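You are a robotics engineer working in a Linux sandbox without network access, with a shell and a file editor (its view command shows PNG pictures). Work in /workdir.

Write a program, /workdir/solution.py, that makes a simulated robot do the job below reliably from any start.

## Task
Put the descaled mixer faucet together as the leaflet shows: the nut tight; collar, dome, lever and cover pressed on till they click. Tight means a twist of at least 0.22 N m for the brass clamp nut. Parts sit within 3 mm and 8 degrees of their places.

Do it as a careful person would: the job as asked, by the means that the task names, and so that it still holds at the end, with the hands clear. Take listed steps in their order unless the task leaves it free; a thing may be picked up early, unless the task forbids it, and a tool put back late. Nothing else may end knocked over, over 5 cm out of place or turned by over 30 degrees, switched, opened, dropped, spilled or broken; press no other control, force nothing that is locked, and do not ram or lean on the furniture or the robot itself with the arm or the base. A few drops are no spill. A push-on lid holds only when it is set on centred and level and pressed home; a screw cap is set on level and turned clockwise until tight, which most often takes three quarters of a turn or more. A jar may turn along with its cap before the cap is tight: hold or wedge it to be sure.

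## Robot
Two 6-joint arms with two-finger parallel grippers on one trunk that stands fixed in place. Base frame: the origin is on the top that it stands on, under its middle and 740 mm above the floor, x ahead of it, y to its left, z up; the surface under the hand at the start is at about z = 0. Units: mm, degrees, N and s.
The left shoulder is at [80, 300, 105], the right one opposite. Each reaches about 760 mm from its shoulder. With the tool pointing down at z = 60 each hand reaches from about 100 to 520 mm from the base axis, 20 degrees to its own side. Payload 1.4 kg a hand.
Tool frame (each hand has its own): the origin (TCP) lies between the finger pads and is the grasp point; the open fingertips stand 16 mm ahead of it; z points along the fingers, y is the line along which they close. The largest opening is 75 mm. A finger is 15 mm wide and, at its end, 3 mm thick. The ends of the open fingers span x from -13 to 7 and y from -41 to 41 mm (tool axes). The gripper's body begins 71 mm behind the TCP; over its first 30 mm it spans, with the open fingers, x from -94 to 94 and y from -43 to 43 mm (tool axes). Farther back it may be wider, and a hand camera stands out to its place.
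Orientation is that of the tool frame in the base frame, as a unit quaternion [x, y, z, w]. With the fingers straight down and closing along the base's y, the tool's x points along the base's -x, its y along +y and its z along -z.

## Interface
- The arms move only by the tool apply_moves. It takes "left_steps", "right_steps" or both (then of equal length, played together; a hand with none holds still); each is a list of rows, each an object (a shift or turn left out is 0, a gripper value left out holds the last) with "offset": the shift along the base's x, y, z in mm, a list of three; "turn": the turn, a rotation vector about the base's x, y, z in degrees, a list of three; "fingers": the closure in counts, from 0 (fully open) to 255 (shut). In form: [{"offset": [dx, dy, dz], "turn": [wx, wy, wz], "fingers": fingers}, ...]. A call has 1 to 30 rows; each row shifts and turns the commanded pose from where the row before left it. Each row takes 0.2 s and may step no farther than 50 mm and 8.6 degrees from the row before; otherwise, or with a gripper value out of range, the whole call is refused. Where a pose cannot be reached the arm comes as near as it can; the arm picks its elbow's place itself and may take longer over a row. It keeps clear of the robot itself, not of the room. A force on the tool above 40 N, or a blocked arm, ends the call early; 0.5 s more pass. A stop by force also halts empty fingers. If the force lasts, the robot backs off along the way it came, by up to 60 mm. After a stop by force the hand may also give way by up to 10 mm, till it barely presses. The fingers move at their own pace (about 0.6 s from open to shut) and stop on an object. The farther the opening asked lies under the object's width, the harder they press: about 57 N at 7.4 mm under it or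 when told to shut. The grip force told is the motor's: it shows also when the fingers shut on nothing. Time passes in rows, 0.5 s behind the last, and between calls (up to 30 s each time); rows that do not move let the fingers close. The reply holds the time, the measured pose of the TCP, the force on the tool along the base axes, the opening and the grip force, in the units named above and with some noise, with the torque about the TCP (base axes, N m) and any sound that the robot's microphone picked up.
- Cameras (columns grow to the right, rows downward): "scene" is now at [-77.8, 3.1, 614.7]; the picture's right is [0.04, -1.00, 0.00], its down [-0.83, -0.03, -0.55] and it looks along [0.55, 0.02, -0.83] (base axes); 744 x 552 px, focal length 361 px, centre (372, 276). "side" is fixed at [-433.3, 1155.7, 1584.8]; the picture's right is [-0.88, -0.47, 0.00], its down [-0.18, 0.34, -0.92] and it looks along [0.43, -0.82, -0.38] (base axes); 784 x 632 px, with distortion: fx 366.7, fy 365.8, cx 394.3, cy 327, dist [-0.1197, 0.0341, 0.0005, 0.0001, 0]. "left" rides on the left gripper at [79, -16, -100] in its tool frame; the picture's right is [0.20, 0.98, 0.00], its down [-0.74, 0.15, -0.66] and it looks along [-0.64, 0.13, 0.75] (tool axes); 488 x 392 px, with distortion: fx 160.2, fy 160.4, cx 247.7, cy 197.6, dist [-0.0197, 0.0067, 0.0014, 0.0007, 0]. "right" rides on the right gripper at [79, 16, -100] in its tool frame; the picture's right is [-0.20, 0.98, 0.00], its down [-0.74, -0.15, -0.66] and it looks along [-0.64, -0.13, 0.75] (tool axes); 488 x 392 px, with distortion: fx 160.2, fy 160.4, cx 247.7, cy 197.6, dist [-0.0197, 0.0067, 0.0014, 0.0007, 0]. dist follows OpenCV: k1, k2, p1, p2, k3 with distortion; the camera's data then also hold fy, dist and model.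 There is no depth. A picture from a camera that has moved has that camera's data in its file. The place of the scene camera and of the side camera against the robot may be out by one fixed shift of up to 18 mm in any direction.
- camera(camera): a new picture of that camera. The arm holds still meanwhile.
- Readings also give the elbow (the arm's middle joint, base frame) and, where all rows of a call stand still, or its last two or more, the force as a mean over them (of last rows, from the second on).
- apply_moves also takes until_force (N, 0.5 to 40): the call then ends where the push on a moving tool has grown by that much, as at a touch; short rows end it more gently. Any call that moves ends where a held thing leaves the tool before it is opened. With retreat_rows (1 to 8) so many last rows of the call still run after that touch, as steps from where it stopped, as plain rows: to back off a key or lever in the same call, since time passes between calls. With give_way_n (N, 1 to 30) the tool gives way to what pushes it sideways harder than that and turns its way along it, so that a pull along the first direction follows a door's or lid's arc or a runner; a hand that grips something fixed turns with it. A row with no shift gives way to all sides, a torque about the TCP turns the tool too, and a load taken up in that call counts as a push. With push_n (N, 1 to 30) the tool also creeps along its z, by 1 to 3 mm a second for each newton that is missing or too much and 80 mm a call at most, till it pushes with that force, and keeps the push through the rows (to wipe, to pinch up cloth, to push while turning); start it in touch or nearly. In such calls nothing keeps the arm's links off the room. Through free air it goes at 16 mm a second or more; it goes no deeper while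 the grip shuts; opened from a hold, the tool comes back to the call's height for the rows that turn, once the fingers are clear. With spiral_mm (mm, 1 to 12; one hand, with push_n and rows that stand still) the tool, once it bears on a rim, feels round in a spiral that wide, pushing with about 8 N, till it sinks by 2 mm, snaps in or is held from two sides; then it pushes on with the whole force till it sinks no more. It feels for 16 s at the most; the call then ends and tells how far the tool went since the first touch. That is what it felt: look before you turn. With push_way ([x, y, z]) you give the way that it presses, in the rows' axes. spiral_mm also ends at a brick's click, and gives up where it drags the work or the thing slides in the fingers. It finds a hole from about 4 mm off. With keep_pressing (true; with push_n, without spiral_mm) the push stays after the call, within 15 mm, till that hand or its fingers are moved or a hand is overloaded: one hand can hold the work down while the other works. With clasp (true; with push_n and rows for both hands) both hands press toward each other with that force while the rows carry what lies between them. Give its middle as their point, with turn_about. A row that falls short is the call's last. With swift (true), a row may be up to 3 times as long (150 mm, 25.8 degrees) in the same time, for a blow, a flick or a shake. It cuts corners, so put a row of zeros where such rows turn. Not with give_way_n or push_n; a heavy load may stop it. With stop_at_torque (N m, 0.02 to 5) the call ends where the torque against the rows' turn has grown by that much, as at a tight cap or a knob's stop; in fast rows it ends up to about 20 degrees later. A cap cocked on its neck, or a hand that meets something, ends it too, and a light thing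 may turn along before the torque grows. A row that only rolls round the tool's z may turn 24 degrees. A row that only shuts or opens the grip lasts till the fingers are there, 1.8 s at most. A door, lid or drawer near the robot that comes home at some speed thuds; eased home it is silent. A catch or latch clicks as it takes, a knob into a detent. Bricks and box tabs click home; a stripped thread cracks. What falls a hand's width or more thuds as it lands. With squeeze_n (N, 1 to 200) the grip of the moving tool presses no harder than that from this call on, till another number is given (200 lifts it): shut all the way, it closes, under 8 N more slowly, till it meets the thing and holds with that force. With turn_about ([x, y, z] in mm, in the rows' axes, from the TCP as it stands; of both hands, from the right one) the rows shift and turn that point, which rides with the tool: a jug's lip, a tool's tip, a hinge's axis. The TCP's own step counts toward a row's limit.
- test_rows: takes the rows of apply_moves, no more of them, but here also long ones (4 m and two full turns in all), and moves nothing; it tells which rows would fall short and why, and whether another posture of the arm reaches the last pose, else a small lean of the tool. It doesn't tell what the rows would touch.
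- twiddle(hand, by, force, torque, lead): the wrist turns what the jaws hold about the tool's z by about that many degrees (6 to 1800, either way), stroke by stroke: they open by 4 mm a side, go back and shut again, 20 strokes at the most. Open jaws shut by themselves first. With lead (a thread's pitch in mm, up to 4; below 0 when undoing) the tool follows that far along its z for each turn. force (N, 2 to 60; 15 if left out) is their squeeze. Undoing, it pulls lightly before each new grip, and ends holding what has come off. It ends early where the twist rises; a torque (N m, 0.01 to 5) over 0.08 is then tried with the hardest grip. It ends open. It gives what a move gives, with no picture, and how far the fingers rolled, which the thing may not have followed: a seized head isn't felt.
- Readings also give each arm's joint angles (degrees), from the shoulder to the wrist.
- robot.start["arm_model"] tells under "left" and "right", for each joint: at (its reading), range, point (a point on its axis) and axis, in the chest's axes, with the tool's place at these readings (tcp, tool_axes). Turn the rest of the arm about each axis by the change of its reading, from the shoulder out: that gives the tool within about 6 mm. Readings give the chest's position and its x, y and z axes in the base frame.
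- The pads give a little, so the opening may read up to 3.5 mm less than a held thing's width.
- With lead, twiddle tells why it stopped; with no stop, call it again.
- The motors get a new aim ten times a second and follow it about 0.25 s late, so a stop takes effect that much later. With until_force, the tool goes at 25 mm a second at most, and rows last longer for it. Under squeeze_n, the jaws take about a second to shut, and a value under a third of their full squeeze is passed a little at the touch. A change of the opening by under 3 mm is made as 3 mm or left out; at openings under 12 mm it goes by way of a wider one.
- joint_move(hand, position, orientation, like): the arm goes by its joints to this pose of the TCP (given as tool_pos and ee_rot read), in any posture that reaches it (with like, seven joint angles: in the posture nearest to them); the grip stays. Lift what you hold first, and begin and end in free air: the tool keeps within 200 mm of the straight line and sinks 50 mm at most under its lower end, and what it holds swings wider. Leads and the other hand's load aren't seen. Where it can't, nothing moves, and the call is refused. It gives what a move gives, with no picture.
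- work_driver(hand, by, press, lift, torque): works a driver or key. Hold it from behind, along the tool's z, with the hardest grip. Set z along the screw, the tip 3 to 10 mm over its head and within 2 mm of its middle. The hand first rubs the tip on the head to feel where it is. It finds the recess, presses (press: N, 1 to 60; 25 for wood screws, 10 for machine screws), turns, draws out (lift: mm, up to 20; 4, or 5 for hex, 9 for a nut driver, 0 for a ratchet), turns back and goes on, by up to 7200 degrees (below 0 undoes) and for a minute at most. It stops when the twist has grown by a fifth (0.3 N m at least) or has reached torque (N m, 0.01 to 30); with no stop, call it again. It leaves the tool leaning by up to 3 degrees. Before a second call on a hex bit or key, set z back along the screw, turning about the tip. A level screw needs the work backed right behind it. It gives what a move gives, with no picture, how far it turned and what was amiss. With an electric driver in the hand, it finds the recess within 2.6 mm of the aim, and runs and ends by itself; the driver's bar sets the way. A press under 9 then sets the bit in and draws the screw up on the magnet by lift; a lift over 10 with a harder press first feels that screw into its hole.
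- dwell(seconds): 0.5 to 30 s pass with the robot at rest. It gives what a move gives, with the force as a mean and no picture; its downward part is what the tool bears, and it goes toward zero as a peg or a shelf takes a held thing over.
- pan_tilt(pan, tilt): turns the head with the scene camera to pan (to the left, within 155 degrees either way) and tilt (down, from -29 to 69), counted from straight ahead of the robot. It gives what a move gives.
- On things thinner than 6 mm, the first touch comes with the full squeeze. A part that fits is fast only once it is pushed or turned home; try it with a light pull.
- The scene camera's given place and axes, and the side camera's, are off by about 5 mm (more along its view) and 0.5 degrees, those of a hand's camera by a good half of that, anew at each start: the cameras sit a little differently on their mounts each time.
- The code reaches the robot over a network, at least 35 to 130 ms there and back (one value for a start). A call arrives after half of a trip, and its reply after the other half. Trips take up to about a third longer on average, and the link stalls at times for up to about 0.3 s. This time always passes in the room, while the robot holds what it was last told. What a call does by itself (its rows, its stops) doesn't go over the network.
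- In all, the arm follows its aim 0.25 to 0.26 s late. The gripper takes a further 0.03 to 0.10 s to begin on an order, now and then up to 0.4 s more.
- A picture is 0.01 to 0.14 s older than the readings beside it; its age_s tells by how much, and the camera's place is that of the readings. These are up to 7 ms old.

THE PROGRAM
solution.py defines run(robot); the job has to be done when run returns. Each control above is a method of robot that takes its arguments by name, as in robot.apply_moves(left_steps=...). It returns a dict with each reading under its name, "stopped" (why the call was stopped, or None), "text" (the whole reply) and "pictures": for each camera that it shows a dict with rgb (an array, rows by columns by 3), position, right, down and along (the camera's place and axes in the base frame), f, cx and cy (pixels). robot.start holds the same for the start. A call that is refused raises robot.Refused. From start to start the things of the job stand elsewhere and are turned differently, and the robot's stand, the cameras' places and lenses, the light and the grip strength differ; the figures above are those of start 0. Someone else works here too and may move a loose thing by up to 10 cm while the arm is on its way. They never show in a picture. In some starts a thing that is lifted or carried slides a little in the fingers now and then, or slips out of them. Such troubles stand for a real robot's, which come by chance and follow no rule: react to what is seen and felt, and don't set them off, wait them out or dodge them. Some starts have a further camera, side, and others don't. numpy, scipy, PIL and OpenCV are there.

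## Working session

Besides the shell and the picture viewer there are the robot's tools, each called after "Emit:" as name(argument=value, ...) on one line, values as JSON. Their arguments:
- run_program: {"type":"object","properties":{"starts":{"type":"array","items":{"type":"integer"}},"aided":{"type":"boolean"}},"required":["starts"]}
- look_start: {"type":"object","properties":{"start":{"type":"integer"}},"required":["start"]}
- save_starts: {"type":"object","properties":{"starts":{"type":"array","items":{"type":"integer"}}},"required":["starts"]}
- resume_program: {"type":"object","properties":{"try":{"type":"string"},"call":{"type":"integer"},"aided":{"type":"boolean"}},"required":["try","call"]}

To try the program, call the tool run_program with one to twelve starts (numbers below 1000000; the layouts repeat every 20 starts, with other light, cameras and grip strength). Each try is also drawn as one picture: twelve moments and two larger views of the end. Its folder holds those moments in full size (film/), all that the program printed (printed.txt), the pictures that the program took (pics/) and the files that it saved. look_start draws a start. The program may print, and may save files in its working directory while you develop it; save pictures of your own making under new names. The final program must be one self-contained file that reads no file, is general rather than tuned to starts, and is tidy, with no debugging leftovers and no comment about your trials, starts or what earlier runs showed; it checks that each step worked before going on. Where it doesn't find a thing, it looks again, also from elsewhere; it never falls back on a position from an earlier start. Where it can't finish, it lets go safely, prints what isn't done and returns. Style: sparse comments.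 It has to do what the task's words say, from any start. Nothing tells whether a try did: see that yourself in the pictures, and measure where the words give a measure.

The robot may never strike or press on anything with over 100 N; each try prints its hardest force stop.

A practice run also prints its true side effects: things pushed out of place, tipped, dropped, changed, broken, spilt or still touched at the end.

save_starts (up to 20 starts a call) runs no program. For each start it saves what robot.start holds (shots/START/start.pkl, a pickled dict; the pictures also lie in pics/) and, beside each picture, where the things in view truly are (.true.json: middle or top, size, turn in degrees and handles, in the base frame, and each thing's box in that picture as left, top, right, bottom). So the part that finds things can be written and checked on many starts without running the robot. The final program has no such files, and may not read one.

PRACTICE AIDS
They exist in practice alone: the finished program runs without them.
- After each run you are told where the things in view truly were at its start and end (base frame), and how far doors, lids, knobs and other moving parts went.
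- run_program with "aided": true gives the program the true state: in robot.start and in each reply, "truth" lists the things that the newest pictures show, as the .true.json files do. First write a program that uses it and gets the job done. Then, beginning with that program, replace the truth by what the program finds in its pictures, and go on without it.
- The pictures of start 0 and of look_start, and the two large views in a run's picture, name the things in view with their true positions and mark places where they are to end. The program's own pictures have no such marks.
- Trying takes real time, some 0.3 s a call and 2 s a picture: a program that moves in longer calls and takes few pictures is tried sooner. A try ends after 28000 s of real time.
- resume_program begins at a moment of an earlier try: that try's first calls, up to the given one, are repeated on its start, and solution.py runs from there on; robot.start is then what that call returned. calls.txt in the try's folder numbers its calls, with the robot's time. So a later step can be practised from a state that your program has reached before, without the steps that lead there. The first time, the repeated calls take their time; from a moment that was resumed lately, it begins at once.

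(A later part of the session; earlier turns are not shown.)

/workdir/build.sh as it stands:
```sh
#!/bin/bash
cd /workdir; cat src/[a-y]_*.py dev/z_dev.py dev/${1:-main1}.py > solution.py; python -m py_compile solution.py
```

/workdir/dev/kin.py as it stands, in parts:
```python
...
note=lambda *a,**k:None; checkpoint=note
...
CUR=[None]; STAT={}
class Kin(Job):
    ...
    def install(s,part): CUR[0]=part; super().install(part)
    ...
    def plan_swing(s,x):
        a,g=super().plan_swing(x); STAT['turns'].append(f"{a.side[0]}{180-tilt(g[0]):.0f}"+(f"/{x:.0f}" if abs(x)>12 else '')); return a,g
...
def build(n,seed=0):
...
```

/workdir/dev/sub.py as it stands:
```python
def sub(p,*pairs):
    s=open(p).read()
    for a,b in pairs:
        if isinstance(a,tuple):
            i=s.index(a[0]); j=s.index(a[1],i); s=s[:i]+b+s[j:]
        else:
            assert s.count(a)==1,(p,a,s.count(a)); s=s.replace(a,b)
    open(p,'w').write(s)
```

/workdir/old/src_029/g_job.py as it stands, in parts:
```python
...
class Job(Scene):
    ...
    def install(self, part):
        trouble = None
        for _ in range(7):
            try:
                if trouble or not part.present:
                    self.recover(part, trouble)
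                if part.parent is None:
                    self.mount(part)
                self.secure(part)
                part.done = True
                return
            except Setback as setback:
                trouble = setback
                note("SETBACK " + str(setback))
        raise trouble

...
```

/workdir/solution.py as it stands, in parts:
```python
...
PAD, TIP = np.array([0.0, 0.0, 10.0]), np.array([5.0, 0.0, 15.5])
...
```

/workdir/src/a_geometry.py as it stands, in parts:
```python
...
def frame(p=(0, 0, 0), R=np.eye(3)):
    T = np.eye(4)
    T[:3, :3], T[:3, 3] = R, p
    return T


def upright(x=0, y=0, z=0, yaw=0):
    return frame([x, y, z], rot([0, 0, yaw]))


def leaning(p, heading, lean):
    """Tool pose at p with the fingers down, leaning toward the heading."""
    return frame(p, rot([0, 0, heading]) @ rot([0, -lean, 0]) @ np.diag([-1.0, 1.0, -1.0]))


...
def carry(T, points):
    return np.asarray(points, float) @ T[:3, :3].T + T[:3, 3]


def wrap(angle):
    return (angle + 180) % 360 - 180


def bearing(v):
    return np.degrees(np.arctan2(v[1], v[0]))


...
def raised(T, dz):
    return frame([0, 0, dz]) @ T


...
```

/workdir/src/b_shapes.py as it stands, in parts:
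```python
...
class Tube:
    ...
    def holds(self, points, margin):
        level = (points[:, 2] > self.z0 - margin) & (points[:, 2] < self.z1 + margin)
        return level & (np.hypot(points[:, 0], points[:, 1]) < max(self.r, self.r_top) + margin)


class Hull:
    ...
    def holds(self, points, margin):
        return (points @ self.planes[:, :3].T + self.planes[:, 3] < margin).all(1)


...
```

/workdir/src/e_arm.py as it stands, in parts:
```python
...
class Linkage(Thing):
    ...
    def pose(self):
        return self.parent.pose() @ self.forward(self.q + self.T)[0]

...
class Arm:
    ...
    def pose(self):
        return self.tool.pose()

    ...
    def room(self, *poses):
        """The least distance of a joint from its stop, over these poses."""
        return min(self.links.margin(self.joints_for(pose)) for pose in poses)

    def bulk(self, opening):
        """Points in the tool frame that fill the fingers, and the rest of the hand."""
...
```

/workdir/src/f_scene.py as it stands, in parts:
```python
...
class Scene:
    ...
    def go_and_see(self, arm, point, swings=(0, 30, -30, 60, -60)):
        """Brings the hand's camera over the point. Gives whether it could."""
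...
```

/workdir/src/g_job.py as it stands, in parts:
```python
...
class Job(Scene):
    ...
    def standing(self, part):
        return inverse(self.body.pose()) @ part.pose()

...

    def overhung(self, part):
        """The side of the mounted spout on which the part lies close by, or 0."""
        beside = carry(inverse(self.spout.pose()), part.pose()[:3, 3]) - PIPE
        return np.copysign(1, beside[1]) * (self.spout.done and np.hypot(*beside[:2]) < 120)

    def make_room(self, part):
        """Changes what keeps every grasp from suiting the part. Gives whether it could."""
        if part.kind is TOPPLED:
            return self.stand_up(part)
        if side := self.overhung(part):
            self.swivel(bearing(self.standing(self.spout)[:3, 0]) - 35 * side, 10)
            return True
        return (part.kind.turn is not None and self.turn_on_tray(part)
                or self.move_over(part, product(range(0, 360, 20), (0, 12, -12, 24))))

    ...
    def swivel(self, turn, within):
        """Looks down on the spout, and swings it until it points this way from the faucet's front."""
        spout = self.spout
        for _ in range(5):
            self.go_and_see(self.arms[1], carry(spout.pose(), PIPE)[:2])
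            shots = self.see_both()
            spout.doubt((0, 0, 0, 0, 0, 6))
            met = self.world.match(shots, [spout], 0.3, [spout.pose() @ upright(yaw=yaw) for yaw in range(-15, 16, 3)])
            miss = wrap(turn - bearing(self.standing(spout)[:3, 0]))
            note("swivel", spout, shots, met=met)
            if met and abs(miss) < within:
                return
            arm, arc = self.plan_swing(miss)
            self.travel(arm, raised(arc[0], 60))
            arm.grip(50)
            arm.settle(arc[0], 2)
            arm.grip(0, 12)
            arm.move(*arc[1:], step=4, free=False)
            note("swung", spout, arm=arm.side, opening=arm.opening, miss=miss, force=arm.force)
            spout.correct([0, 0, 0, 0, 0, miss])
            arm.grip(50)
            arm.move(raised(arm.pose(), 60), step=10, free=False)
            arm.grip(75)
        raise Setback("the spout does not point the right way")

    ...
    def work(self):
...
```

```bash
cd /workdir; export OMP_NUM_THREADS=1; cat > /tmp/q.py <<'EOF'
import sys; A=sys.argv[1:]; sys.argv=['x']; sys.path.insert(0,'/workdir/dev')
from kin import *
def plan(s,angle):
    try: return Job.plan_swing(s,angle)
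    except Setback:
        at=s.spout.pose(); print(a,CUR[0].name,angle,[x.pose()[:3,3].round() for x in s.arms])
        for heading,arm in product((180,0),s.arms[::-1]):
            r=[]
            for lean in (0,12,20,28,36,44,52):
                arc=[at@upright(yaw=t)@leaning(PIPE,heading,lean)@frame(-PAD) for t in np.linspace(0,angle,5)]; f,h=(carry(arc[0],x) for x in arm.bulk(50))
                r.append((lean,round(max(-99,arm.room(raised(arc[0],60),*arc,raised(arc[-1],60)))),''.join(t.name[:2] for t in s.world.things if t.present and t.shape and t.name not in('tool','camera') and (t.holds(f,4) and t is not s.spout or t.holds(h,7)))))
            print(' ',heading,arm.side,r)
        raise SystemExit
Kin.plan_swing=plan
for a in A:
    n,seed=map(int,a.split(':')); job=build(n,seed); STAT.update(n=0,moves=0,elbow=99,turns=[],blind=set())
    try: job.work()
    except SystemExit: pass
EOF
(python /tmp/q.py 9:1 > /tmp/o1 & python /tmp/q.py 5:4 > /tmp/o2; wait) 2>&1 | tail -n 5; cat /tmp/o1 /tmp/o2 | cut -c1-200
```

```text
9:1 cover -40.0 [array([ 290., -320.,  210.]), array([241., 171., 195.])]
  180 left [(0, -7, 'le'), (12, -8, ''), (20, -10, ''), (28, -12, ''), (36, -14, ''), (44, -18, ''), (52, -24, '')]
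  180 right [(0, -99, 'le'), (12, -99, ''), (20, -99, ''), (28, -99, ''), (36, -99, ''), (44, -99, ''), (52, -99, '')]
  0 left [(0, -10, ''), (12, -17, 'cale'), (20, -22, 'cale'), (28, -28, 'canudole'), (36, -35, 'facocanudole'), (44, -42, 'fablwhconudole'), (52, -49, 'faspblwhcocanudole')]
  0 right [(0, -99, ''), (12, -99, 'cale'), (20, -99, 'cale'), (28, -99, 'canudole'), (36, 15, 'facocanudole'), (44, 32, 'fablwhconudole'), (52, 46, 'faspblwhcocanudole')]
5:4 cover -40.0 [array([ 290., -320.,  210.]), array([176., 212., 195.])]
  180 left [(0, -4, 'le'), (12, -3, ''), (20, -4, ''), (28, -5, ''), (36, -8, ''), (44, -11, ''), (52, -16, '')]
  180 right [(0, -99, 'le'), (12, -99, ''), (20, -99, ''), (28, -99, ''), (36, -99, ''), (44, -99, ''), (52, -99, '')]
  0 left [(0, -21, ''), (12, -29, 'cale'), (20, -33, 'cale'), (28, -38, 'canudole'), (36, -42, 'facocanudole'), (44, -45, 'blwhconudole'), (52, -49, 'faspblwhcocanudole')]
  0 right [(0, -99, ''), (12, -99, 'cale'), (20, -99, 'cale'), (28, -99, 'canudole'), (36, 4, 'facocanudole'), (44, 28, 'fablwhconudole'), (52, 43, 'faspblwhcocanudole')]
```

```bash
cd /workdir; export OMP_NUM_THREADS=1; python - <<'EOF'
import sys; sys.path.insert(0,'dev')
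from sub import sub
sub('src/g_job.py',
 (('''    def overhung(self, part):''','''    def make_room(self, part):'''),'''    def overhung(self, part):
        return self.spout.done and np.hypot(*(carry(self.spout.pose(), PIPE) - part.pose()[:3, 3])[:2]) < 120

'''),
 ('''        if side := self.overhung(part):
            self.swivel(bearing(self.standing(self.spout)[:3, 0]) - 35 * side, 10)
''','''        if self.overhung(part):
            self.swivel(bearing(self.standing(self.spout)[:3, 0]) + 35, 10)
'''),
 ('''        for _ in range(5):
            self.go_and_see(self.arms[1]''','''        for _ in range(7):
            self.go_and_see(self.arms[1]'''),
 ('''            miss = wrap(turn - bearing(self.standing(spout)[:3, 0]))
''','''            miss = np.clip(wrap(turn - bearing(self.standing(spout)[:3, 0])), -40, 40)
'''))
EOF
(timeout 570 python dev/kin.py 5:1 9:1 18:1 3:1 0:2 0:3 0:4 0:5 0:6 0:7 5:5 5:6 5:7 6:4 6:5 3:4 3:5 19:4 & timeout 570 python dev/kin.py 5:4 9:2 9:5 9:6 9:7 13:5 13:6 14:4 14:5 18:5 18:6 7:4 7:5 8:4 8:5 19:5 2:4 2:5; wait) > /tmp/kin.txt 2>&1; grep -c OK /tmp/kin.txt; grep -vE "(\['l28', ('cartridge', )?'l28'\]  OK)" /tmp/kin.txt | cut -c1-200
```

```text
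35
5:1 [379.  70.] -20 20s elbow 23 ['l28', 'cartridge', 'l28/30', 'l36/-40']  OK
5:4 [253.  82.] -20 33s elbow 47 ['l28', 'cartridge', 'l28/30', 'l36/-40', 'l28']  ["Setback: no grasp suits the spout's pipe.", 'The faucet is put together.']
9:2 [301.  32.] -20 28s elbow 55 ['l28', 'cartridge', 'l28/30', 'l36/-40']  OK
9:1 [301.  38.] -30 50s elbow 52 ['l28', 'cartridge', 'l28/30', 'l36/-40']  OK
18:1 [467.  42.] -17 19s elbow 18 ['l36', 'cartridge', 'l28/30', 'l36/-40']  OK
9:6 [286.  19.] -29 27s elbow 62 ['l28', 'cartridge', 'l28/30', 'l36/-40']  OK
3:1 [272. -96.] -1 27s elbow 46 ['l28', 'cartridge', 'l28/30', 'l36/-40']  OK
0:2 [290.  34.] -24 24s elbow 57 ['l28', 'cartridge', 'l28/30', 'l36/-40']  OK
0:3 [270.  18.] -33 25s elbow 59 ['l28', 'cartridge', 'l28/30', 'l36/-40']  OK
14:4 [284.  17.] -16 25s elbow 63 ['l28', 'cartridge', 'l28/30', 'l36/-40']  OK
0:4 [295.  45.] -15 24s elbow 51 ['l28', 'cartridge', 'l28/30', 'l36/-40']  OK
14:5 [304.   1.] -15 24s elbow 62 ['l28', 'cartridge', 'l28/30', 'l36/-40']  OK
0:5 [272.  -2.] -19 28s elbow 67 ['l28', 'cartridge', 'l28/30', 'l36/-40']  OK
0:7 [290.   9.] -27 29s elbow 64 ['l28', 'cartridge', 'l28/30', 'l36/-40']  OK
5:6 [240.  63.] -8 33s elbow 56 ['l28', 'cartridge', 'l28/30', 'l36/-40']  OK
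6:5 [262.  56.] -5 27s elbow 55 ['l28', 'cartridge', 'l28/30', 'l36/-40']  OK
3:5 [ 360. -104.] -12 21s elbow 40 ['l28', 'cartridge', 'l28/30', 'l36/-40']  OK
19:4 [ 271. -138.] 3 21s elbow 34 ['l28', 'cartridge', 'l28'] {'spout'} OK
```

```bash
cd /workdir; cat dev/main1.py; cat > dev/main11.py <<'EOF'
def main(job):
    s=int(os.getcwd().split('start')[-1]); install=job.install
    def late(part):
        install(part)
        if part is job.parts[(9,10,8,10)[s%4]]:
            note('INJECT swing'); job.swivel(-25 if s%4<3 else -64,4 if s%4==3 else 10)
    job.install=late; job.work()
EOF
./build.sh main11
```

```text
def main(job): job.work()
```

Emit:
run_program(starts=[273,277,320,321,322,323,324,325,326,329,330,283], aided=true)

```text
start 273: the program ran to its end; ended at 1337 s after 881 calls; force stops 0; side effects: none; picture: runs/037_start273/film.png
truly, at the start (base frame, mm): faucet body middle [377.0, 14.0, 80.0], turned -111.0 degrees; white glide ring middle [447.0, -208.0, 15.0], turned -89.0 degrees; black seal ring middle [449.0, -348.0, 15.0], turned -89.0 degrees; swivel spout middle [370.0, 345.0, 39.0], turned -90.0 degrees; black seal ring middle [362.0, -210.0, 15.0], turned -89.0 degrees; white glide ring middle [364.0, -350.0, 15.0], turned -89.0 degrees; blue mixer cartridge middle [271.0, -287.0, 41.0], turned 1.0 degrees; chrome collar middle [275.0, -211.0, 10.0], turned -89.0 degrees; brass clamp nut middle [276.0, -361.0, 18.0], turned -89.0 degrees; chrome dome middle [451.0, 210.0, 21.0], turned -90.0 degrees; mixer lever middle [308.0, 255.0, 20.0], turned -90.0 degrees; grey screw cover middle [278.0, 192.0, 10.0], turned -90.0 degrees; orange tray middle [363.0, 280.0, 17.0], turned -90.0 degrees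; yellow tray middle [363.0, -280.0, 6.0], turned -89.0 degrees; faucet leaflet middle [610.0, 306.0, 133.0], turned -90.0 degrees
truly, at the end (base frame, mm): faucet body middle [377.0, 13.0, 80.0], turned -111.0 degrees; white glide ring middle [376.0, 14.0, 133.0], turned -54.0 degrees; black seal ring middle [376.0, 14.0, 128.0], turned -32.0 degrees; swivel spout middle [360.0, 82.0, 119.0], turned -166.0 degrees; black seal ring middle [377.0, 13.0, 82.0], turned -59.0 degrees; white glide ring middle [377.0, 13.0, 77.0], turned -28.0 degrees; blue mixer cartridge middle [376.0, 14.0, 163.0], turned -110.0 degrees; chrome collar middle [377.0, 13.0, 142.0], turned -88.0 degrees; brass clamp nut middle [377.0, 13.0, 163.0], turned -52.0 degrees; chrome dome middle [377.0, 13.0, 165.0], turned -78.0 degrees; mixer lever middle [346.0, 24.0, 199.0], turned -109.0 degrees; grey screw cover middle [377.0, 13.0, 215.0], turned -116.0 degrees; orange tray middle [363.0, 280.0, 17.0], turned -90.0 degrees; yellow tray middle [363.0, -280.0, 6.0], turned -89.0 degrees; faucet leaflet middle [610.0, 306.0, 133.0], turned -90.0 degrees
The faucet is put together.

start 277: the program ran to its end; ended at 1185 s after 791 calls; force stops 0; side effects: none; picture: runs/037_start277/film.png
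truly, at the start (base frame, mm): faucet body middle [361.0, -31.0, 80.0], turned -84.0 degrees; white glide ring middle [451.0, -262.0, 15.0], turned -89.0 degrees; black seal ring middle [454.0, -402.0, 15.0], turned -89.0 degrees; swivel spout middle [370.0, 295.0, 39.0], turned -90.0 degrees; black seal ring middle [367.0, -264.0, 15.0], turned -89.0 degrees; white glide ring middle [369.0, -404.0, 15.0], turned -89.0 degrees; blue mixer cartridge middle [276.0, -342.0, 41.0], turned 1.0 degrees; chrome collar middle [280.0, -265.0, 10.0], turned -89.0 degrees; brass clamp nut middle [281.0, -415.0, 18.0], turned -89.0 degrees; chrome dome middle [451.0, 160.0, 21.0], turned -90.0 degrees; mixer lever middle [308.0, 205.0, 20.0], turned -90.0 degrees; grey screw cover middle [278.0, 142.0, 10.0], turned -90.0 degrees; yellow tray middle [368.0, -334.0, 6.0], turned -89.0 degrees; orange tray middle [363.0, 230.0, 17.0], turned -90.0 degrees; faucet leaflet middle [625.0, 219.0, 133.0], turned -91.0 degrees; label feeder middle [366.0, 500.0, -262.0], turned -90.0 degrees
truly, at the end (base frame, mm): faucet body middle [358.0, -35.0, 80.0], turned -81.0 degrees; white glide ring middle [359.0, -35.0, 78.0], turned -40.0 degrees; black seal ring middle [358.0, -35.0, 128.0], turned 16.0 degrees; swivel spout middle [312.0, 19.0, 119.0], turned -139.0 degrees; black seal ring middle [359.0, -35.0, 83.0], turned -49.0 degrees; white glide ring middle [358.0, -35.0, 133.0], turned -40.0 degrees; blue mixer cartridge middle [356.0, -35.0, 163.0], turned -83.0 degrees; chrome collar middle [358.0, -35.0, 142.0], turned -53.0 degrees; brass clamp nut middle [358.0, -35.0, 163.0], turned -36.0 degrees; chrome dome middle [358.0, -35.0, 165.0], turned -116.0 degrees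; mixer lever middle [325.0, -39.0, 199.0], turned -82.0 degrees; grey screw cover middle [358.0, -35.0, 215.0], turned -10.0 degrees; yellow tray middle [368.0, -334.0, 6.0], turned -89.0 degrees; orange tray middle [363.0, 230.0, 17.0], turned -90.0 degrees; faucet leaflet middle [625.0, 219.0, 133.0], turned -91.0 degrees
Setback: the grip missed the black seal ring.
The faucet is put together.

start 320: the program ran to its end; ended at 1328 s after 892 calls; force stops 0; side effects: none; picture: runs/037_start320/film.png
truly, at the start (base frame, mm): faucet body middle [335.0, 11.0, 80.0], turned -115.0 degrees; white glide ring middle [446.0, -201.0, 15.0], turned -92.0 degrees; black seal ring middle [440.0, -341.0, 15.0], turned -92.0 degrees; swivel spout middle [370.0, 345.0, 39.0], turned -90.0 degrees; black seal ring middle [361.0, -197.0, 15.0], turned -92.0 degrees; white glide ring middle [355.0, -337.0, 15.0], turned -92.0 degrees; blue mixer cartridge middle [266.0, -269.0, 41.0], turned -2.0 degrees; chrome collar middle [274.0, -193.0, 10.0], turned -92.0 degrees; brass clamp nut middle [267.0, -343.0, 18.0], turned -92.0 degrees; chrome dome middle [451.0, 210.0, 21.0], turned -90.0 degrees; mixer lever middle [308.0, 255.0, 20.0], turned -90.0 degrees; grey screw cover middle [278.0, 192.0, 10.0], turned -90.0 degrees; orange tray middle [363.0, 280.0, 17.0], turned -90.0 degrees; yellow tray middle [358.0, -267.0, 6.0], turned -92.0 degrees; faucet leaflet middle [623.0, 303.0, 133.0], turned -92.0 degrees
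truly, at the end (base frame, mm): faucet body middle [332.0, -19.0, 80.0], turned -95.0 degrees; white glide ring middle [333.0, -19.0, 77.0], turned 2.0 degrees; black seal ring middle [332.0, -18.0, 128.0], turned 29.0 degrees; swivel spout middle [264.0, 1.0, 119.0], turned -106.0 degrees; black seal ring middle [333.0, -19.0, 82.0], turned 23.0 degrees; white glide ring middle [332.0, -18.0, 133.0], turned 24.0 degrees; blue mixer cartridge middle [331.0, -18.0, 163.0], turned -95.0 degrees; chrome collar middle [332.0, -19.0, 142.0], turned -31.0 degrees; brass clamp nut middle [332.0, -19.0, 163.0], turned -14.0 degrees; chrome dome middle [332.0, -19.0, 165.0], turned -104.0 degrees; mixer lever middle [299.0, -14.0, 199.0], turned -96.0 degrees; grey screw cover middle [332.0, -18.0, 215.0], turned -114.0 degrees; orange tray middle [363.0, 280.0, 17.0], turned -90.0 degrees; yellow tray middle [359.0, -268.0, 6.0], turned -92.0 degrees; faucet leaflet middle [623.0, 303.0, 133.0], turned -92.0 degrees
Setback: the right hand is held up.
Stopped: no grasp suits the spout's pipe. Not done: the last check.

start 321: the program ran to its end; ended at 1301 s after 901 calls; force stops 2, the hardest at 40 N; side effects: none; picture: runs/037_start321/film.png
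truly, at the start (base frame, mm): faucet body middle [387.0, -27.0, 80.0], turned -80.0 degrees; white glide ring middle [438.0, -251.0, 15.0], turned -84.0 degrees; black seal ring middle [453.0, -390.0, 15.0], turned -84.0 degrees; swivel spout middle [370.0, 295.0, 39.0], turned -90.0 degrees; black seal ring middle [353.0, -261.0, 15.0], turned -84.0 degrees; white glide ring middle [369.0, -400.0, 15.0], turned -84.0 degrees; blue mixer cartridge middle [270.0, -347.0, 41.0], turned 6.0 degrees; chrome collar middle [267.0, -270.0, 10.0], turned -84.0 degrees; brass clamp nut middle [282.0, -419.0, 18.0], turned -84.0 degrees; chrome dome middle [451.0, 160.0, 21.0], turned -90.0 degrees; mixer lever middle [308.0, 205.0, 20.0], turned -90.0 degrees; yellow tray middle [361.0, -330.0, 6.0], turned -84.0 degrees; orange tray middle [363.0, 230.0, 17.0], turned -90.0 degrees; faucet leaflet middle [620.0, 235.0, 133.0], turned -89.0 degrees; label feeder middle [366.0, 500.0, -262.0], turned -90.0 degrees
truly, at the end (base frame, mm): faucet body middle [384.0, -30.0, 80.0], turned -78.0 degrees; white glide ring middle [385.0, -30.0, 78.0], turned -50.0 degrees; black seal ring middle [384.0, -30.0, 128.0], turned -30.0 degrees; swivel spout middle [333.0, 20.0, 119.0], turned -134.0 degrees; black seal ring middle [385.0, -30.0, 83.0], turned -51.0 degrees; white glide ring middle [384.0, -30.0, 133.0], turned -40.0 degrees; blue mixer cartridge middle [382.0, -30.0, 163.0], turned -79.0 degrees; chrome collar middle [384.0, -30.0, 142.0], turned -51.0 degrees; brass clamp nut middle [384.0, -30.0, 163.0], turned -29.0 degrees; chrome dome middle [384.0, -30.0, 165.0], turned -113.0 degrees; mixer lever middle [351.0, -36.0, 199.0], turned -79.0 degrees; grey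 screw cover middle [384.0, -30.0, 215.0], turned -67.0 degrees; yellow tray middle [361.0, -330.0, 6.0], turned -84.0 degrees; orange tray middle [363.0, 230.0, 17.0], turned -90.0 degrees; faucet leaflet middle [620.0, 235.0, 133.0], turned -89.0 degrees
Setback: the right hand lost what it held.
The faucet is put together.

start 322: the program ran to its end; ended at 1126 s after 730 calls; force stops 0; side effects: none; picture: runs/037_start322/film.png
truly, at the start (base frame, mm): faucet body middle [400.0, -20.0, 80.0], turned -78.0 degrees; white glide ring middle [478.0, -253.0, 15.0], turned -96.0 degrees; black seal ring middle [464.0, -392.0, 15.0], turned -96.0 degrees; swivel spout middle [370.0, 295.0, 39.0], turned -90.0 degrees; black seal ring middle [393.0, -244.0, 15.0], turned -96.0 degrees; white glide ring middle [379.0, -384.0, 15.0], turned -96.0 degrees; blue mixer cartridge middle [294.0, -311.0, 41.0], turned -6.0 degrees; chrome collar middle [307.0, -236.0, 10.0], turned -96.0 degrees; brass clamp nut middle [291.0, -385.0, 18.0], turned -96.0 degrees; chrome dome middle [451.0, 160.0, 21.0], turned -90.0 degrees; mixer lever middle [308.0, 205.0, 20.0], turned -90.0 degrees; grey screw cover middle [278.0, 142.0, 10.0], turned -90.0 degrees; yellow tray middle [386.0, -314.0, 6.0], turned -96.0 degrees; orange tray middle [363.0, 230.0, 17.0], turned -90.0 degrees; faucet leaflet middle [630.0, 236.0, 133.0], turned -89.0 degrees; address label middle [340.0, 500.0, -225.0], turned -90.0 degrees
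truly, at the end (base frame, mm): faucet body middle [311.0, -43.0, 80.0], turned -78.0 degrees; white glide ring middle [312.0, -43.0, 77.0], turned -60.0 degrees; black seal ring middle [311.0, -43.0, 128.0], turned -32.0 degrees; swivel spout middle [260.0, 6.0, 119.0], turned -134.0 degrees; black seal ring middle [312.0, -43.0, 82.0], turned -44.0 degrees; white glide ring middle [311.0, -43.0, 133.0], turned -38.0 degrees; blue mixer cartridge middle [310.0, -43.0, 163.0], turned -79.0 degrees; chrome collar middle [311.0, -43.0, 142.0], turned -55.0 degrees; brass clamp nut middle [311.0, -43.0, 163.0], turned -45.0 degrees; chrome dome middle [311.0, -43.0, 165.0], turned -124.0 degrees; mixer lever middle [279.0, -49.0, 199.0], turned -80.0 degrees; grey screw cover middle [312.0, -43.0, 215.0], turned -109.0 degrees; orange tray middle [363.0, 230.0, 17.0], turned -90.0 degrees; yellow tray middle [387.0, -314.0, 6.0], turned -96.0 degrees; faucet leaflet middle [630.0, 236.0, 133.0], turned -89.0 degrees
Stopped: the left hand is held up. Not done: the last check.

start 323: the program ran to its end; ended at 1218 s after 874 calls; force stops 0; side effects: none; picture: runs/037_start323/film.png
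truly, at the start (base frame, mm): faucet body middle [302.0, -145.0, 80.0], turned -95.0 degrees; white glide ring middle [400.0, -333.0, 15.0], turned -79.0 degrees; black seal ring middle [428.0, -470.0, 15.0], turned -79.0 degrees; swivel spout middle [320.0, 195.0, 39.0], turned -90.0 degrees; black seal ring middle [317.0, -350.0, 15.0], turned -79.0 degrees; white glide ring middle [344.0, -487.0, 15.0], turned -79.0 degrees; blue mixer cartridge middle [242.0, -443.0, 41.0], turned 11.0 degrees; chrome collar middle [231.0, -367.0, 10.0], turned -79.0 degrees; brass clamp nut middle [260.0, -515.0, 18.0], turned -79.0 degrees; chrome dome middle [401.0, 60.0, 21.0], turned -90.0 degrees; mixer lever middle [258.0, 105.0, 20.0], turned -90.0 degrees; grey screw cover middle [228.0, 42.0, 10.0], turned -90.0 degrees; yellow tray middle [330.0, -419.0, 6.0], turned -79.0 degrees; orange tray middle [313.0, 130.0, 17.0], turned -90.0 degrees; faucet leaflet middle [565.0, 114.0, 133.0], turned -90.0 degrees
truly, at the end (base frame, mm): faucet body middle [302.0, -145.0, 80.0], turned -95.0 degrees; white glide ring middle [302.0, -145.0, 133.0], turned -52.0 degrees; black seal ring middle [302.0, -145.0, 128.0], turned -11.0 degrees; swivel spout middle [266.0, -84.0, 119.0], turned -149.0 degrees; black seal ring middle [302.0, -145.0, 82.0], turned -36.0 degrees; white glide ring middle [302.0, -145.0, 77.0], turned -14.0 degrees; blue mixer cartridge middle [300.0, -145.0, 163.0], turned -96.0 degrees; chrome collar middle [302.0, -145.0, 142.0], turned -7.0 degrees; brass clamp nut middle [302.0, -145.0, 163.0], turned -15.0 degrees; chrome dome middle [302.0, -145.0, 165.0], turned -107.0 degrees; mixer lever middle [269.0, -142.0, 199.0], turned -95.0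 degrees; grey screw cover middle [302.0, -145.0, 215.0], turned -84.0 degrees; yellow tray middle [331.0, -419.0, 6.0], turned -79.0 degrees; orange tray middle [313.0, 130.0, 17.0], turned -90.0 degrees; faucet leaflet middle [565.0, 114.0, 133.0], turned -90.0 degrees
Setback: the left hand finds no free way.
The faucet is put together.

start 324: the program ran to its end; ended at 1122 s after 737 calls; force stops 0; side effects: none; picture: runs/037_start324/film.png
truly, at the start (base frame, mm): faucet body middle [357.0, -53.0, 80.0], turned -82.0 degrees; white glide ring middle [447.0, -252.0, 15.0], turned -90.0 degrees; black seal ring middle [448.0, -392.0, 15.0], turned -90.0 degrees; swivel spout middle [370.0, 295.0, 39.0], turned -90.0 degrees; black seal ring middle [362.0, -252.0, 15.0], turned -90.0 degrees; white glide ring middle [363.0, -392.0, 15.0], turned -90.0 degrees; blue mixer cartridge middle [270.0, -329.0, 41.0], turned 0.0 degrees; chrome collar middle [275.0, -253.0, 10.0], turned -90.0 degrees; brass clamp nut middle [275.0, -403.0, 18.0], turned -90.0 degrees; chrome dome middle [451.0, 160.0, 21.0], turned -90.0 degrees; mixer lever middle [308.0, 205.0, 20.0], turned -90.0 degrees; grey screw cover middle [278.0, 142.0, 10.0], turned -90.0 degrees; yellow tray middle [362.0, -322.0, 6.0], turned -90.0 degrees; orange tray middle [363.0, 230.0, 17.0], turned -90.0 degrees; faucet leaflet middle [618.0, 268.0, 133.0], turned -92.0 degrees; address label middle [340.0, 500.0, -225.0], turned -90.0 degrees
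truly, at the end (base frame, mm): faucet body middle [355.0, -56.0, 80.0], turned -81.0 degrees; white glide ring middle [356.0, -56.0, 78.0], turned -55.0 degrees; black seal ring middle [355.0, -56.0, 128.0], turned -28.0 degrees; swivel spout middle [306.0, -5.0, 119.0], turned -136.0 degrees; black seal ring middle [356.0, -56.0, 83.0], turned -53.0 degrees; white glide ring middle [355.0, -56.0, 133.0], turned -41.0 degrees; blue mixer cartridge middle [354.0, -56.0, 163.0], turned -81.0 degrees; chrome collar middle [355.0, -56.0, 142.0], turned -50.0 degrees; brass clamp nut middle [355.0, -56.0, 163.0], turned -35.0 degrees; chrome dome middle [355.0, -56.0, 165.0], turned -118.0 degrees; mixer lever middle [323.0, -61.0, 199.0], turned -82.0 degrees; grey screw cover middle [355.0, -56.0, 215.0], turned -104.0 degrees; yellow tray middle [363.0, -322.0, 6.0], turned -90.0 degrees; orange tray middle [363.0, 230.0, 17.0], turned -90.0 degrees; faucet leaflet middle [618.0, 268.0, 133.0], turned -92.0 degrees
Setback: the right hand lost what it held.
The faucet is put together.

start 325: the program ran to its end; ended at 1217 s after 869 calls; force stops 0; side effects: none; picture: runs/037_start325/film.png
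truly, at the start (base frame, mm): faucet body middle [301.0, 66.0, 80.0], turned -102.0 degrees; white glide ring middle [364.0, -155.0, 15.0], turned -90.0 degrees; black seal ring middle [363.0, -295.0, 15.0], turned -90.0 degrees; swivel spout middle [272.0, 393.0, 39.0], turned -90.0 degrees; black seal ring middle [279.0, -155.0, 15.0], turned -90.0 degrees; white glide ring middle [278.0, -295.0, 15.0], turned -90.0 degrees; blue mixer cartridge middle [187.0, -231.0, 41.0], turned 0.0 degrees; chrome collar middle [192.0, -155.0, 10.0], turned -90.0 degrees; brass clamp nut middle [190.0, -305.0, 18.0], turned -90.0 degrees; chrome dome middle [352.0, 258.0, 21.0], turned -90.0 degrees; mixer lever middle [209.0, 303.0, 20.0], turned -90.0 degrees; faucet leaflet middle [531.0, 362.0, 133.0], turned -90.0 degrees; yellow tray middle [279.0, -225.0, 6.0], turned -90.0 degrees; orange tray middle [264.0, 328.0, 17.0], turned -90.0 degrees
truly, at the end (base frame, mm): faucet body middle [301.0, 66.0, 80.0], turned -102.0 degrees; white glide ring middle [301.0, 66.0, 77.0], turned -54.0 degrees; black seal ring middle [300.0, 66.0, 128.0], turned -33.0 degrees; swivel spout middle [272.0, 131.0, 119.0], turned -156.0 degrees; black seal ring middle [301.0, 65.0, 82.0], turned -58.0 degrees; white glide ring middle [300.0, 66.0, 133.0], turned -33.0 degrees; blue mixer cartridge middle [190.0, -232.0, 41.0], turned -1.0 degrees; chrome collar middle [219.0, -162.0, 10.0], turned -92.0 degrees; brass clamp nut middle [193.0, -306.0, 18.0], turned -91.0 degrees; chrome dome middle [352.0, 258.0, 21.0], turned -90.0 degrees; mixer lever middle [209.0, 303.0, 20.0], turned -90.0 degrees; orange tray middle [264.0, 328.0, 17.0], turned -90.0 degrees; yellow tray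 middle [282.0, -227.0, 6.0], turned -91.0 degrees; faucet leaflet middle [531.0, 362.0, 133.0], turned -90.0 degrees
Setback: the right hand lost what it held.
Setback: the collar is not where it was.
Setback: the collar is not where it was.
Setback: the faucet is out of sight.
Setback: the faucet is out of sight.
Setback: the faucet is out of sight.
Setback: the faucet is out of sight.
Setback: the faucet is out of sight.
Setback: the faucet is out of sight.
Setback: the faucet is out of sight.
Setback: the faucet is out of sight.
Setback: the faucet is out of sight.
Setback: the faucet is out of sight.
Setback: the faucet is out of sight.
Stopped: the faucet is out of sight. Not done: collar, cartridge, nut, dome, lever, cover.

start 326: the program ran to its end; ended at 1997 s after 1059 calls; force stops 0; side effects: none; picture: runs/037_start326/film.png
truly, at the start (base frame, mm): faucet body middle [318.0, 37.0, 80.0], turned -95.0 degrees; white glide ring middle [389.0, -142.0, 15.0], turned -88.0 degrees; black seal ring middle [395.0, -282.0, 15.0], turned -88.0 degrees; swivel spout middle [320.0, 395.0, 39.0], turned -90.0 degrees; black seal ring middle [305.0, -145.0, 15.0], turned -88.0 degrees; white glide ring middle [310.0, -285.0, 15.0], turned -88.0 degrees; blue mixer cartridge middle [215.0, -225.0, 41.0], turned 2.0 degrees; chrome collar middle [218.0, -148.0, 10.0], turned -88.0 degrees; brass clamp nut middle [222.0, -298.0, 18.0], turned -88.0 degrees; chrome dome middle [401.0, 260.0, 21.0], turned -90.0 degrees; mixer lever middle [258.0, 305.0, 20.0], turned -90.0 degrees; orange tray middle [313.0, 330.0, 17.0], turned -90.0 degrees; yellow tray middle [307.0, -215.0, 6.0], turned -88.0 degrees; faucet leaflet middle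 [586.0, 373.0, 133.0], turned -90.0 degrees
truly, at the end (base frame, mm): faucet body middle [318.0, 37.0, 80.0], turned -95.0 degrees; white glide ring middle [318.0, 38.0, 77.0], turned -62.0 degrees; black seal ring middle [318.0, 37.0, 128.0], turned -30.0 degrees; swivel spout middle [282.0, 99.0, 119.0], turned -150.0 degrees; black seal ring middle [318.0, 37.0, 82.0], turned -44.0 degrees; white glide ring middle [317.0, 37.0, 133.0], turned -40.0 degrees; blue mixer cartridge middle [217.0, -151.0, 41.0], turned 144.0 degrees; chrome collar middle [318.0, 37.0, 142.0], turned -78.0 degrees; brass clamp nut middle [222.0, -298.0, 18.0], turned -88.0 degrees; chrome dome middle [401.0, 260.0, 21.0], turned -90.0 degrees; mixer lever middle [258.0, 305.0, 20.0], turned -90.0 degrees; grey screw cover middle [228.0, 242.0, 10.0], turned -90.0 degrees; orange tray middle [313.0, 330.0, 17.0], turned -90.0 degrees; yellow tray middle [307.0, -215.0, 6.0], turned -88.0 degrees; faucet leaflet middle [586.0, 373.0, 133.0], turned -90.0 degrees
Setback: the right hand lost what it held.
Setback: the cartridge is nowhere to be seen.
Setback: the cartridge is nowhere to be seen.
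Setback: the cartridge is nowhere to be seen.
Setback: the cartridge is nowhere to be seen.
Setback: the cartridge is nowhere to be seen.
Setback: the cartridge is nowhere to be seen.
Setback: the cartridge is nowhere to be seen.
Setback: the cartridge is nowhere to be seen.
Setback: the cartridge is nowhere to be seen.
Setback: the cartridge is nowhere to be seen.
Setback: the cartridge is nowhere to be seen.
Setback: the cartridge is nowhere to be seen.
Setback: the cartridge is nowhere to be seen.
Stopped: the cartridge is nowhere to be seen. Not done: cartridge, nut, dome, lever, cover.

start 329: the program ran to its end; ended at 1265 s after 815 calls; force stops 0; side effects: none; picture: runs/037_start329/film.png
truly, at the start (base frame, mm): faucet body middle [350.0, 3.0, 80.0], turned -114.0 degrees; white glide ring middle [462.0, -222.0, 15.0], turned -98.0 degrees; black seal ring middle [443.0, -361.0, 15.0], turned -98.0 degrees; swivel spout middle [370.0, 345.0, 39.0], turned -90.0 degrees; black seal ring middle [378.0, -210.0, 15.0], turned -98.0 degrees; white glide ring middle [359.0, -349.0, 15.0], turned -98.0 degrees; blue mixer cartridge middle [277.0, -273.0, 41.0], turned -8.0 degrees; chrome collar middle [292.0, -198.0, 10.0], turned -98.0 degrees; brass clamp nut middle [270.0, -347.0, 18.0], turned -98.0 degrees; chrome dome middle [451.0, 210.0, 21.0], turned -90.0 degrees; mixer lever middle [308.0, 255.0, 20.0], turned -90.0 degrees; grey screw cover middle [278.0, 192.0, 10.0], turned -90.0 degrees; orange tray middle [363.0, 280.0, 17.0], turned -90.0 degrees; yellow tray middle [369.0, -280.0, 6.0], turned -98.0 degrees; faucet leaflet middle [627.0, 306.0, 133.0], turned -89.0 degrees; address label middle [340.0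, 550.0, -225.0], turned -90.0 degrees
truly, at the end (base frame, mm): faucet body middle [349.0, 3.0, 80.0], turned -113.0 degrees; white glide ring middle [350.0, 2.0, 78.0], turned -62.0 degrees; black seal ring middle [349.0, 2.0, 128.0], turned -44.0 degrees; swivel spout middle [335.0, 72.0, 119.0], turned -168.0 degrees; black seal ring middle [349.0, 2.0, 83.0], turned -62.0 degrees; white glide ring middle [349.0, 3.0, 133.0], turned -39.0 degrees; blue mixer cartridge middle [348.0, 4.0, 163.0], turned -114.0 degrees; chrome collar middle [349.0, 3.0, 141.0], turned -107.0 degrees; brass clamp nut middle [349.0, 3.0, 163.0], turned -58.0 degrees; chrome dome middle [349.0, 3.0, 165.0], turned -122.0 degrees; mixer lever middle [319.0, 17.0, 199.0], turned -114.0 degrees; grey screw cover middle [349.0, 3.0, 215.0], turned -108.0 degrees; orange tray middle [363.0, 280.0, 17.0], turned -90.0 degrees; yellow tray middle [372.0, -279.0, 6.0], turned -98.0 degrees; faucet leaflet middle [627.0, 306.0, 133.0], turned -89.0 degrees
The faucet is put together.

start 330: the program ran to its end; ended at 1272 s after 873 calls; force stops 0; side effects: none; picture: runs/037_start330/film.png
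truly, at the start (base frame, mm): faucet body middle [376.0, -4.0, 80.0], turned -85.0 degrees; white glide ring middle [482.0, -216.0, 15.0], turned -94.0 degrees; black seal ring middle [472.0, -356.0, 15.0], turned -94.0 degrees; swivel spout middle [370.0, 345.0, 39.0], turned -90.0 degrees; black seal ring middle [397.0, -210.0, 15.0], turned -94.0 degrees; white glide ring middle [387.0, -350.0, 15.0], turned -94.0 degrees; blue mixer cartridge middle [300.0, -280.0, 41.0], turned -4.0 degrees; chrome collar middle [310.0, -204.0, 10.0], turned -94.0 degrees; brass clamp nut middle [299.0, -354.0, 18.0], turned -94.0 degrees; chrome dome middle [451.0, 210.0, 21.0], turned -90.0 degrees; mixer lever middle [308.0, 255.0, 20.0], turned -90.0 degrees; yellow tray middle [392.0, -280.0, 6.0], turned -94.0 degrees; orange tray middle [363.0, 280.0, 17.0], turned -90.0 degrees; faucet leaflet middle [618.0, 279.0, 133.0], turned -92.0 degrees
truly, at the end (base frame, mm): faucet body middle [376.0, -5.0, 80.0], turned -85.0 degrees; white glide ring middle [377.0, -5.0, 78.0], turned -60.0 degrees; black seal ring middle [377.0, -5.0, 83.0], turned -38.0 degrees; swivel spout middle [330.0, 49.0, 119.0], turned -139.0 degrees; black seal ring middle [376.0, -5.0, 128.0], turned -49.0 degrees; white glide ring middle [376.0, -4.0, 133.0], turned -41.0 degrees; blue mixer cartridge middle [374.0, -5.0, 163.0], turned -86.0 degrees; chrome collar middle [376.0, -5.0, 142.0], turned -49.0 degrees; brass clamp nut middle [376.0, -5.0, 163.0], turned -139.0 degrees; chrome dome middle [376.0, -5.0, 165.0], turned -121.0 degrees; mixer lever middle [343.0, -7.0, 199.0], turned -85.0 degrees; grey screw cover middle [376.0, -5.0, 215.0], turned -101.0 degrees; orange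 tray middle [363.0, 279.0, 17.0], turned -90.0 degrees; yellow tray middle [393.0, -280.0, 6.0], turned -94.0 degrees; faucet leaflet middle [618.0, 279.0, 133.0], turned -92.0 degrees
Setback: the cover slid in the grip.
The faucet is put together.

start 283: the program ran to its end; ended at 3039 s after 2084 calls; force stops 0; side effects: none; picture: runs/037_start283/film.png
truly, at the start (base frame, mm): faucet body middle [302.0, -145.0, 80.0], turned -95.0 degrees; white glide ring middle [400.0, -333.0, 15.0], turned -79.0 degrees; black seal ring middle [428.0, -470.0, 15.0], turned -79.0 degrees; swivel spout middle [320.0, 195.0, 39.0], turned -90.0 degrees; black seal ring middle [317.0, -350.0, 15.0], turned -79.0 degrees; white glide ring middle [344.0, -487.0, 15.0], turned -79.0 degrees; blue mixer cartridge middle [242.0, -443.0, 41.0], turned 11.0 degrees; chrome collar middle [231.0, -367.0, 10.0], turned -79.0 degrees; brass clamp nut middle [260.0, -515.0, 18.0], turned -79.0 degrees; chrome dome middle [401.0, 60.0, 21.0], turned -90.0 degrees; mixer lever middle [258.0, 105.0, 20.0], turned -90.0 degrees; grey screw cover middle [228.0, 42.0, 10.0], turned -90.0 degrees; yellow tray middle [330.0, -419.0, 6.0], turned -79.0 degrees; orange tray middle [313.0, 130.0, 17.0], turned -90.0 degrees; faucet leaflet middle [565.0, 114.0, 133.0], turned -90.0 degrees; label feeder middle [316.0, 400.0, -262.0], turned -90.0 degrees
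truly, at the end (base frame, mm): faucet body middle [302.0, -145.0, 80.0], turned -95.0 degrees; white glide ring middle [302.0, -146.0, 77.0], turned -55.0 degrees; black seal ring middle [302.0, -145.0, 128.0], turned -14.0 degrees; swivel spout middle [266.0, -84.0, 119.0], turned -149.0 degrees; black seal ring middle [302.0, -146.0, 83.0], turned -41.0 degrees; white glide ring middle [302.0, -145.0, 133.0], turned -14.0 degrees; blue mixer cartridge middle [301.0, -145.0, 163.0], turned -96.0 degrees; chrome collar middle [302.0, -145.0, 142.0], turned -6.0 degrees; brass clamp nut middle [302.0, -145.0, 163.0], turned -17.0 degrees; chrome dome middle [302.0, -145.0, 165.0], turned -116.0 degrees; mixer lever middle [270.0, -143.0, 199.0], turned -94.0 degrees; grey screw cover middle [302.0, -145.0, 215.0], turned -31.0 degrees; yellow tray middle [330.0, -419.0, 6.0], turned -79.0 degrees; orange tray middle [313.0, 130.0, 17.0], turned -90.0 degrees; faucet leaflet middle [565.0, 114.0, 133.0], turned -90.0 degrees
Setback: the left hand is held up.
Setback: the nut is not where it was.
Setback: the left hand finds no free way.
Setback: the left hand finds no free way.
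Setback: the lever does not go on.
Setback: the lever slid in the grip.
Setback: the lever is not where it was.
Setback: the lever does not go on.
Setback: the left hand is held up.
Setback: the cover slid in the grip.
Setback: the cover is not where it was.
Setback: the cover does not go on.
Setback: the left hand is held up.
The faucet is put together.
```

```bash
cd /workdir; for s in 273 277 320 321 322 323 324 325 326 329 330 283; do echo -n "$s: $(tail -n 1 runs/037_start$s/log.txt) | "; done; echo; for s in 320 322; do echo == $s; grep -E 'swivel|swung|SETBACK|INJECT|stopped: [^N]|^\[.*plan (dome|leve|cove)' runs/037_start$s/log.txt | cut -c1-210; done
```

```text
273: wall 3155 cpu 134 | 277: wall 2750 cpu 126 | 320: wall 3167 cpu 171 | 321: wall 3020 cpu 125 | 322: wall 2807 cpu 129 | 323: wall 2831 cpu 157 | 324: wall 2619 cpu 172 | 325: wall 2282 cpu 211 | 326: wall 4058 cpu 1353 | 329: wall 2932 cpu 118 | 330: wall 3347 cpu 128 | 283: wall 7862 cpu 496 | 
== 320
[232] swivel spou on [ 0.1 -0.1 85.1] t0.3 y-53.5 TRUE [ 0 -1 81] t2 y-53 | body.66 | body.71 #33 met=0.55
[410] SETBACK the right hand is held up
    apply_moves stopped: stopped in row 11 (right hand): the torque grew by the amount asked; the commanded pose is now the measured one | stopped in row 11 (right hand): the torque grew by the amount asked; th
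[647] plan dome at [452.5 207.2   4. ] t0.0 y180.0 arm=left heading=-13.3 lean=30.0 post=-46.7 room=28.8
[698] plan leve at [343.3 253.2   4. ] t0.0 y178.9 arm=left heading=-19.4 lean=30.0 post=-44.0 room=20.8
[750] INJECT swing
[755] swivel spou on [ 0.4  0.8 85.1] t1.7 y-53.9 TRUE [-1  0 81] t1 y-53 | body.61 | body.57 #90 met=0.62
[763] swung spou on [ 0.4  0.8 85.1] t1.7 y-53.9 arm=left opening=20.6 miss=28.9 force=[7.5 2.6 2.2]
[771] swivel spou on [ 0.5  0.8 85.2] t1.6 y-30.3 TRUE [ 1  0 81] t1 y-31 | body.51 | body.53 #91 met=0.58
[780] swivel spou on [ 0.4  0.7 85.2] t1.5 y-30.6 TRUE [ 1  0 81] t1 y-31 | body.53 | body.00 #92 met=0.65
[790] swung spou on [ 0.4  0.7 85.2] t1.5 y-30.6 arm=left opening=21.2 miss=35.2 force=[-8.1 10.5 -3.1]
[798] swivel spou on [ 0.4  0.7 85.1] t1.5 y-7.5 TRUE [ 1  0 81] t1 y-22 | body.00 | body.00 #93 met=0.45
[808] swung spou on [ 0.4  0.7 85.1] t1.5 y-7.5 arm=left opening=0.0 miss=12.1 force=[-1.5  5.9 -4.8]
[816] swivel spou on [ 0.4  0.7 85.1] t1.5 y-8.7 TRUE [ 0 -1 81] t1 y-11 | body.00 | body.00 #94 met=0.53
[823] swung spou on [ 0.4  0.7 85.1] t1.5 y-8.7 arm=left opening=0.0 miss=13.3 force=[ 0.7  6.1 -3.9]
[831] swivel spou on [ 0.4  0.7 85.2] t1.4 y4.8 TRUE [ 0 -1 81] t1 y-10 | body.52 | body.00 #95 met=0.58
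[832] plan cove at [279. 191.   4.] t0.0 y-180.0 arm=left heading=-26.5 lean=34.0 post=-50.5 room=21.6
[884] swivel spou on [ 0.9  0.4 85. ] t1.2 y-7.6 TRUE [ 0 -1 81] t1 y-11 | body.49 | body.56 #102 met=0.59
== 322
[168] swivel spou on [ 0.2 -0.2 85.4] t0.7 y-55.6 TRUE [ 0 -1 81] t2 y-56 | body.72 | body.73 #29 met=0.57
    apply_moves stopped: stopped in row 11 (right hand): the torque grew by the amount asked; the commanded pose is now the measured one | stopped in row 11 (right hand): the torque grew by the amount asked; th
[488] plan dome at [455.3 168.6   4. ] t0.0 y-180.0 arm=left heading=-18.4 lean=30.0 post=-52.4 room=28.6
[538] INJECT swing
[543] swivel spou on [-0.   1.1 85.1] t1.7 y-55.0 TRUE [-1 -1 81] t1 y-55 | body.67 | body.62 #72 met=0.63
[554] swung spou on [-0.   1.1 85.1] t1.7 y-55.0 arm=left opening=20.6 miss=30.0 force=[ 2.9 10.5 -0.1]
[562] swivel spou on [ 0.1  1.  84.9] t1.6 y-25.1 TRUE [ 0 -1 81] t1 y-27 | body.65 | body.60 #73 met=0.59
[563] plan leve at [345.1 210.5   3.9] t0.0 y-178.4 arm=left heading=-17.4 lean=42.0 post=-5.8 room=20.4
[667] plan cove at [282.6 145.4   4. ] t0.0 y-180.0 arm=left heading=-34.7 lean=34.0 post=-52.3 room=23.8
[718] swivel spou on [ 0.2  0.5 84.9] t1.3 y-25.8 TRUE [ 0 -1 81] t1 y-27 | body.64 | body.55 #97 met=0.62
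```

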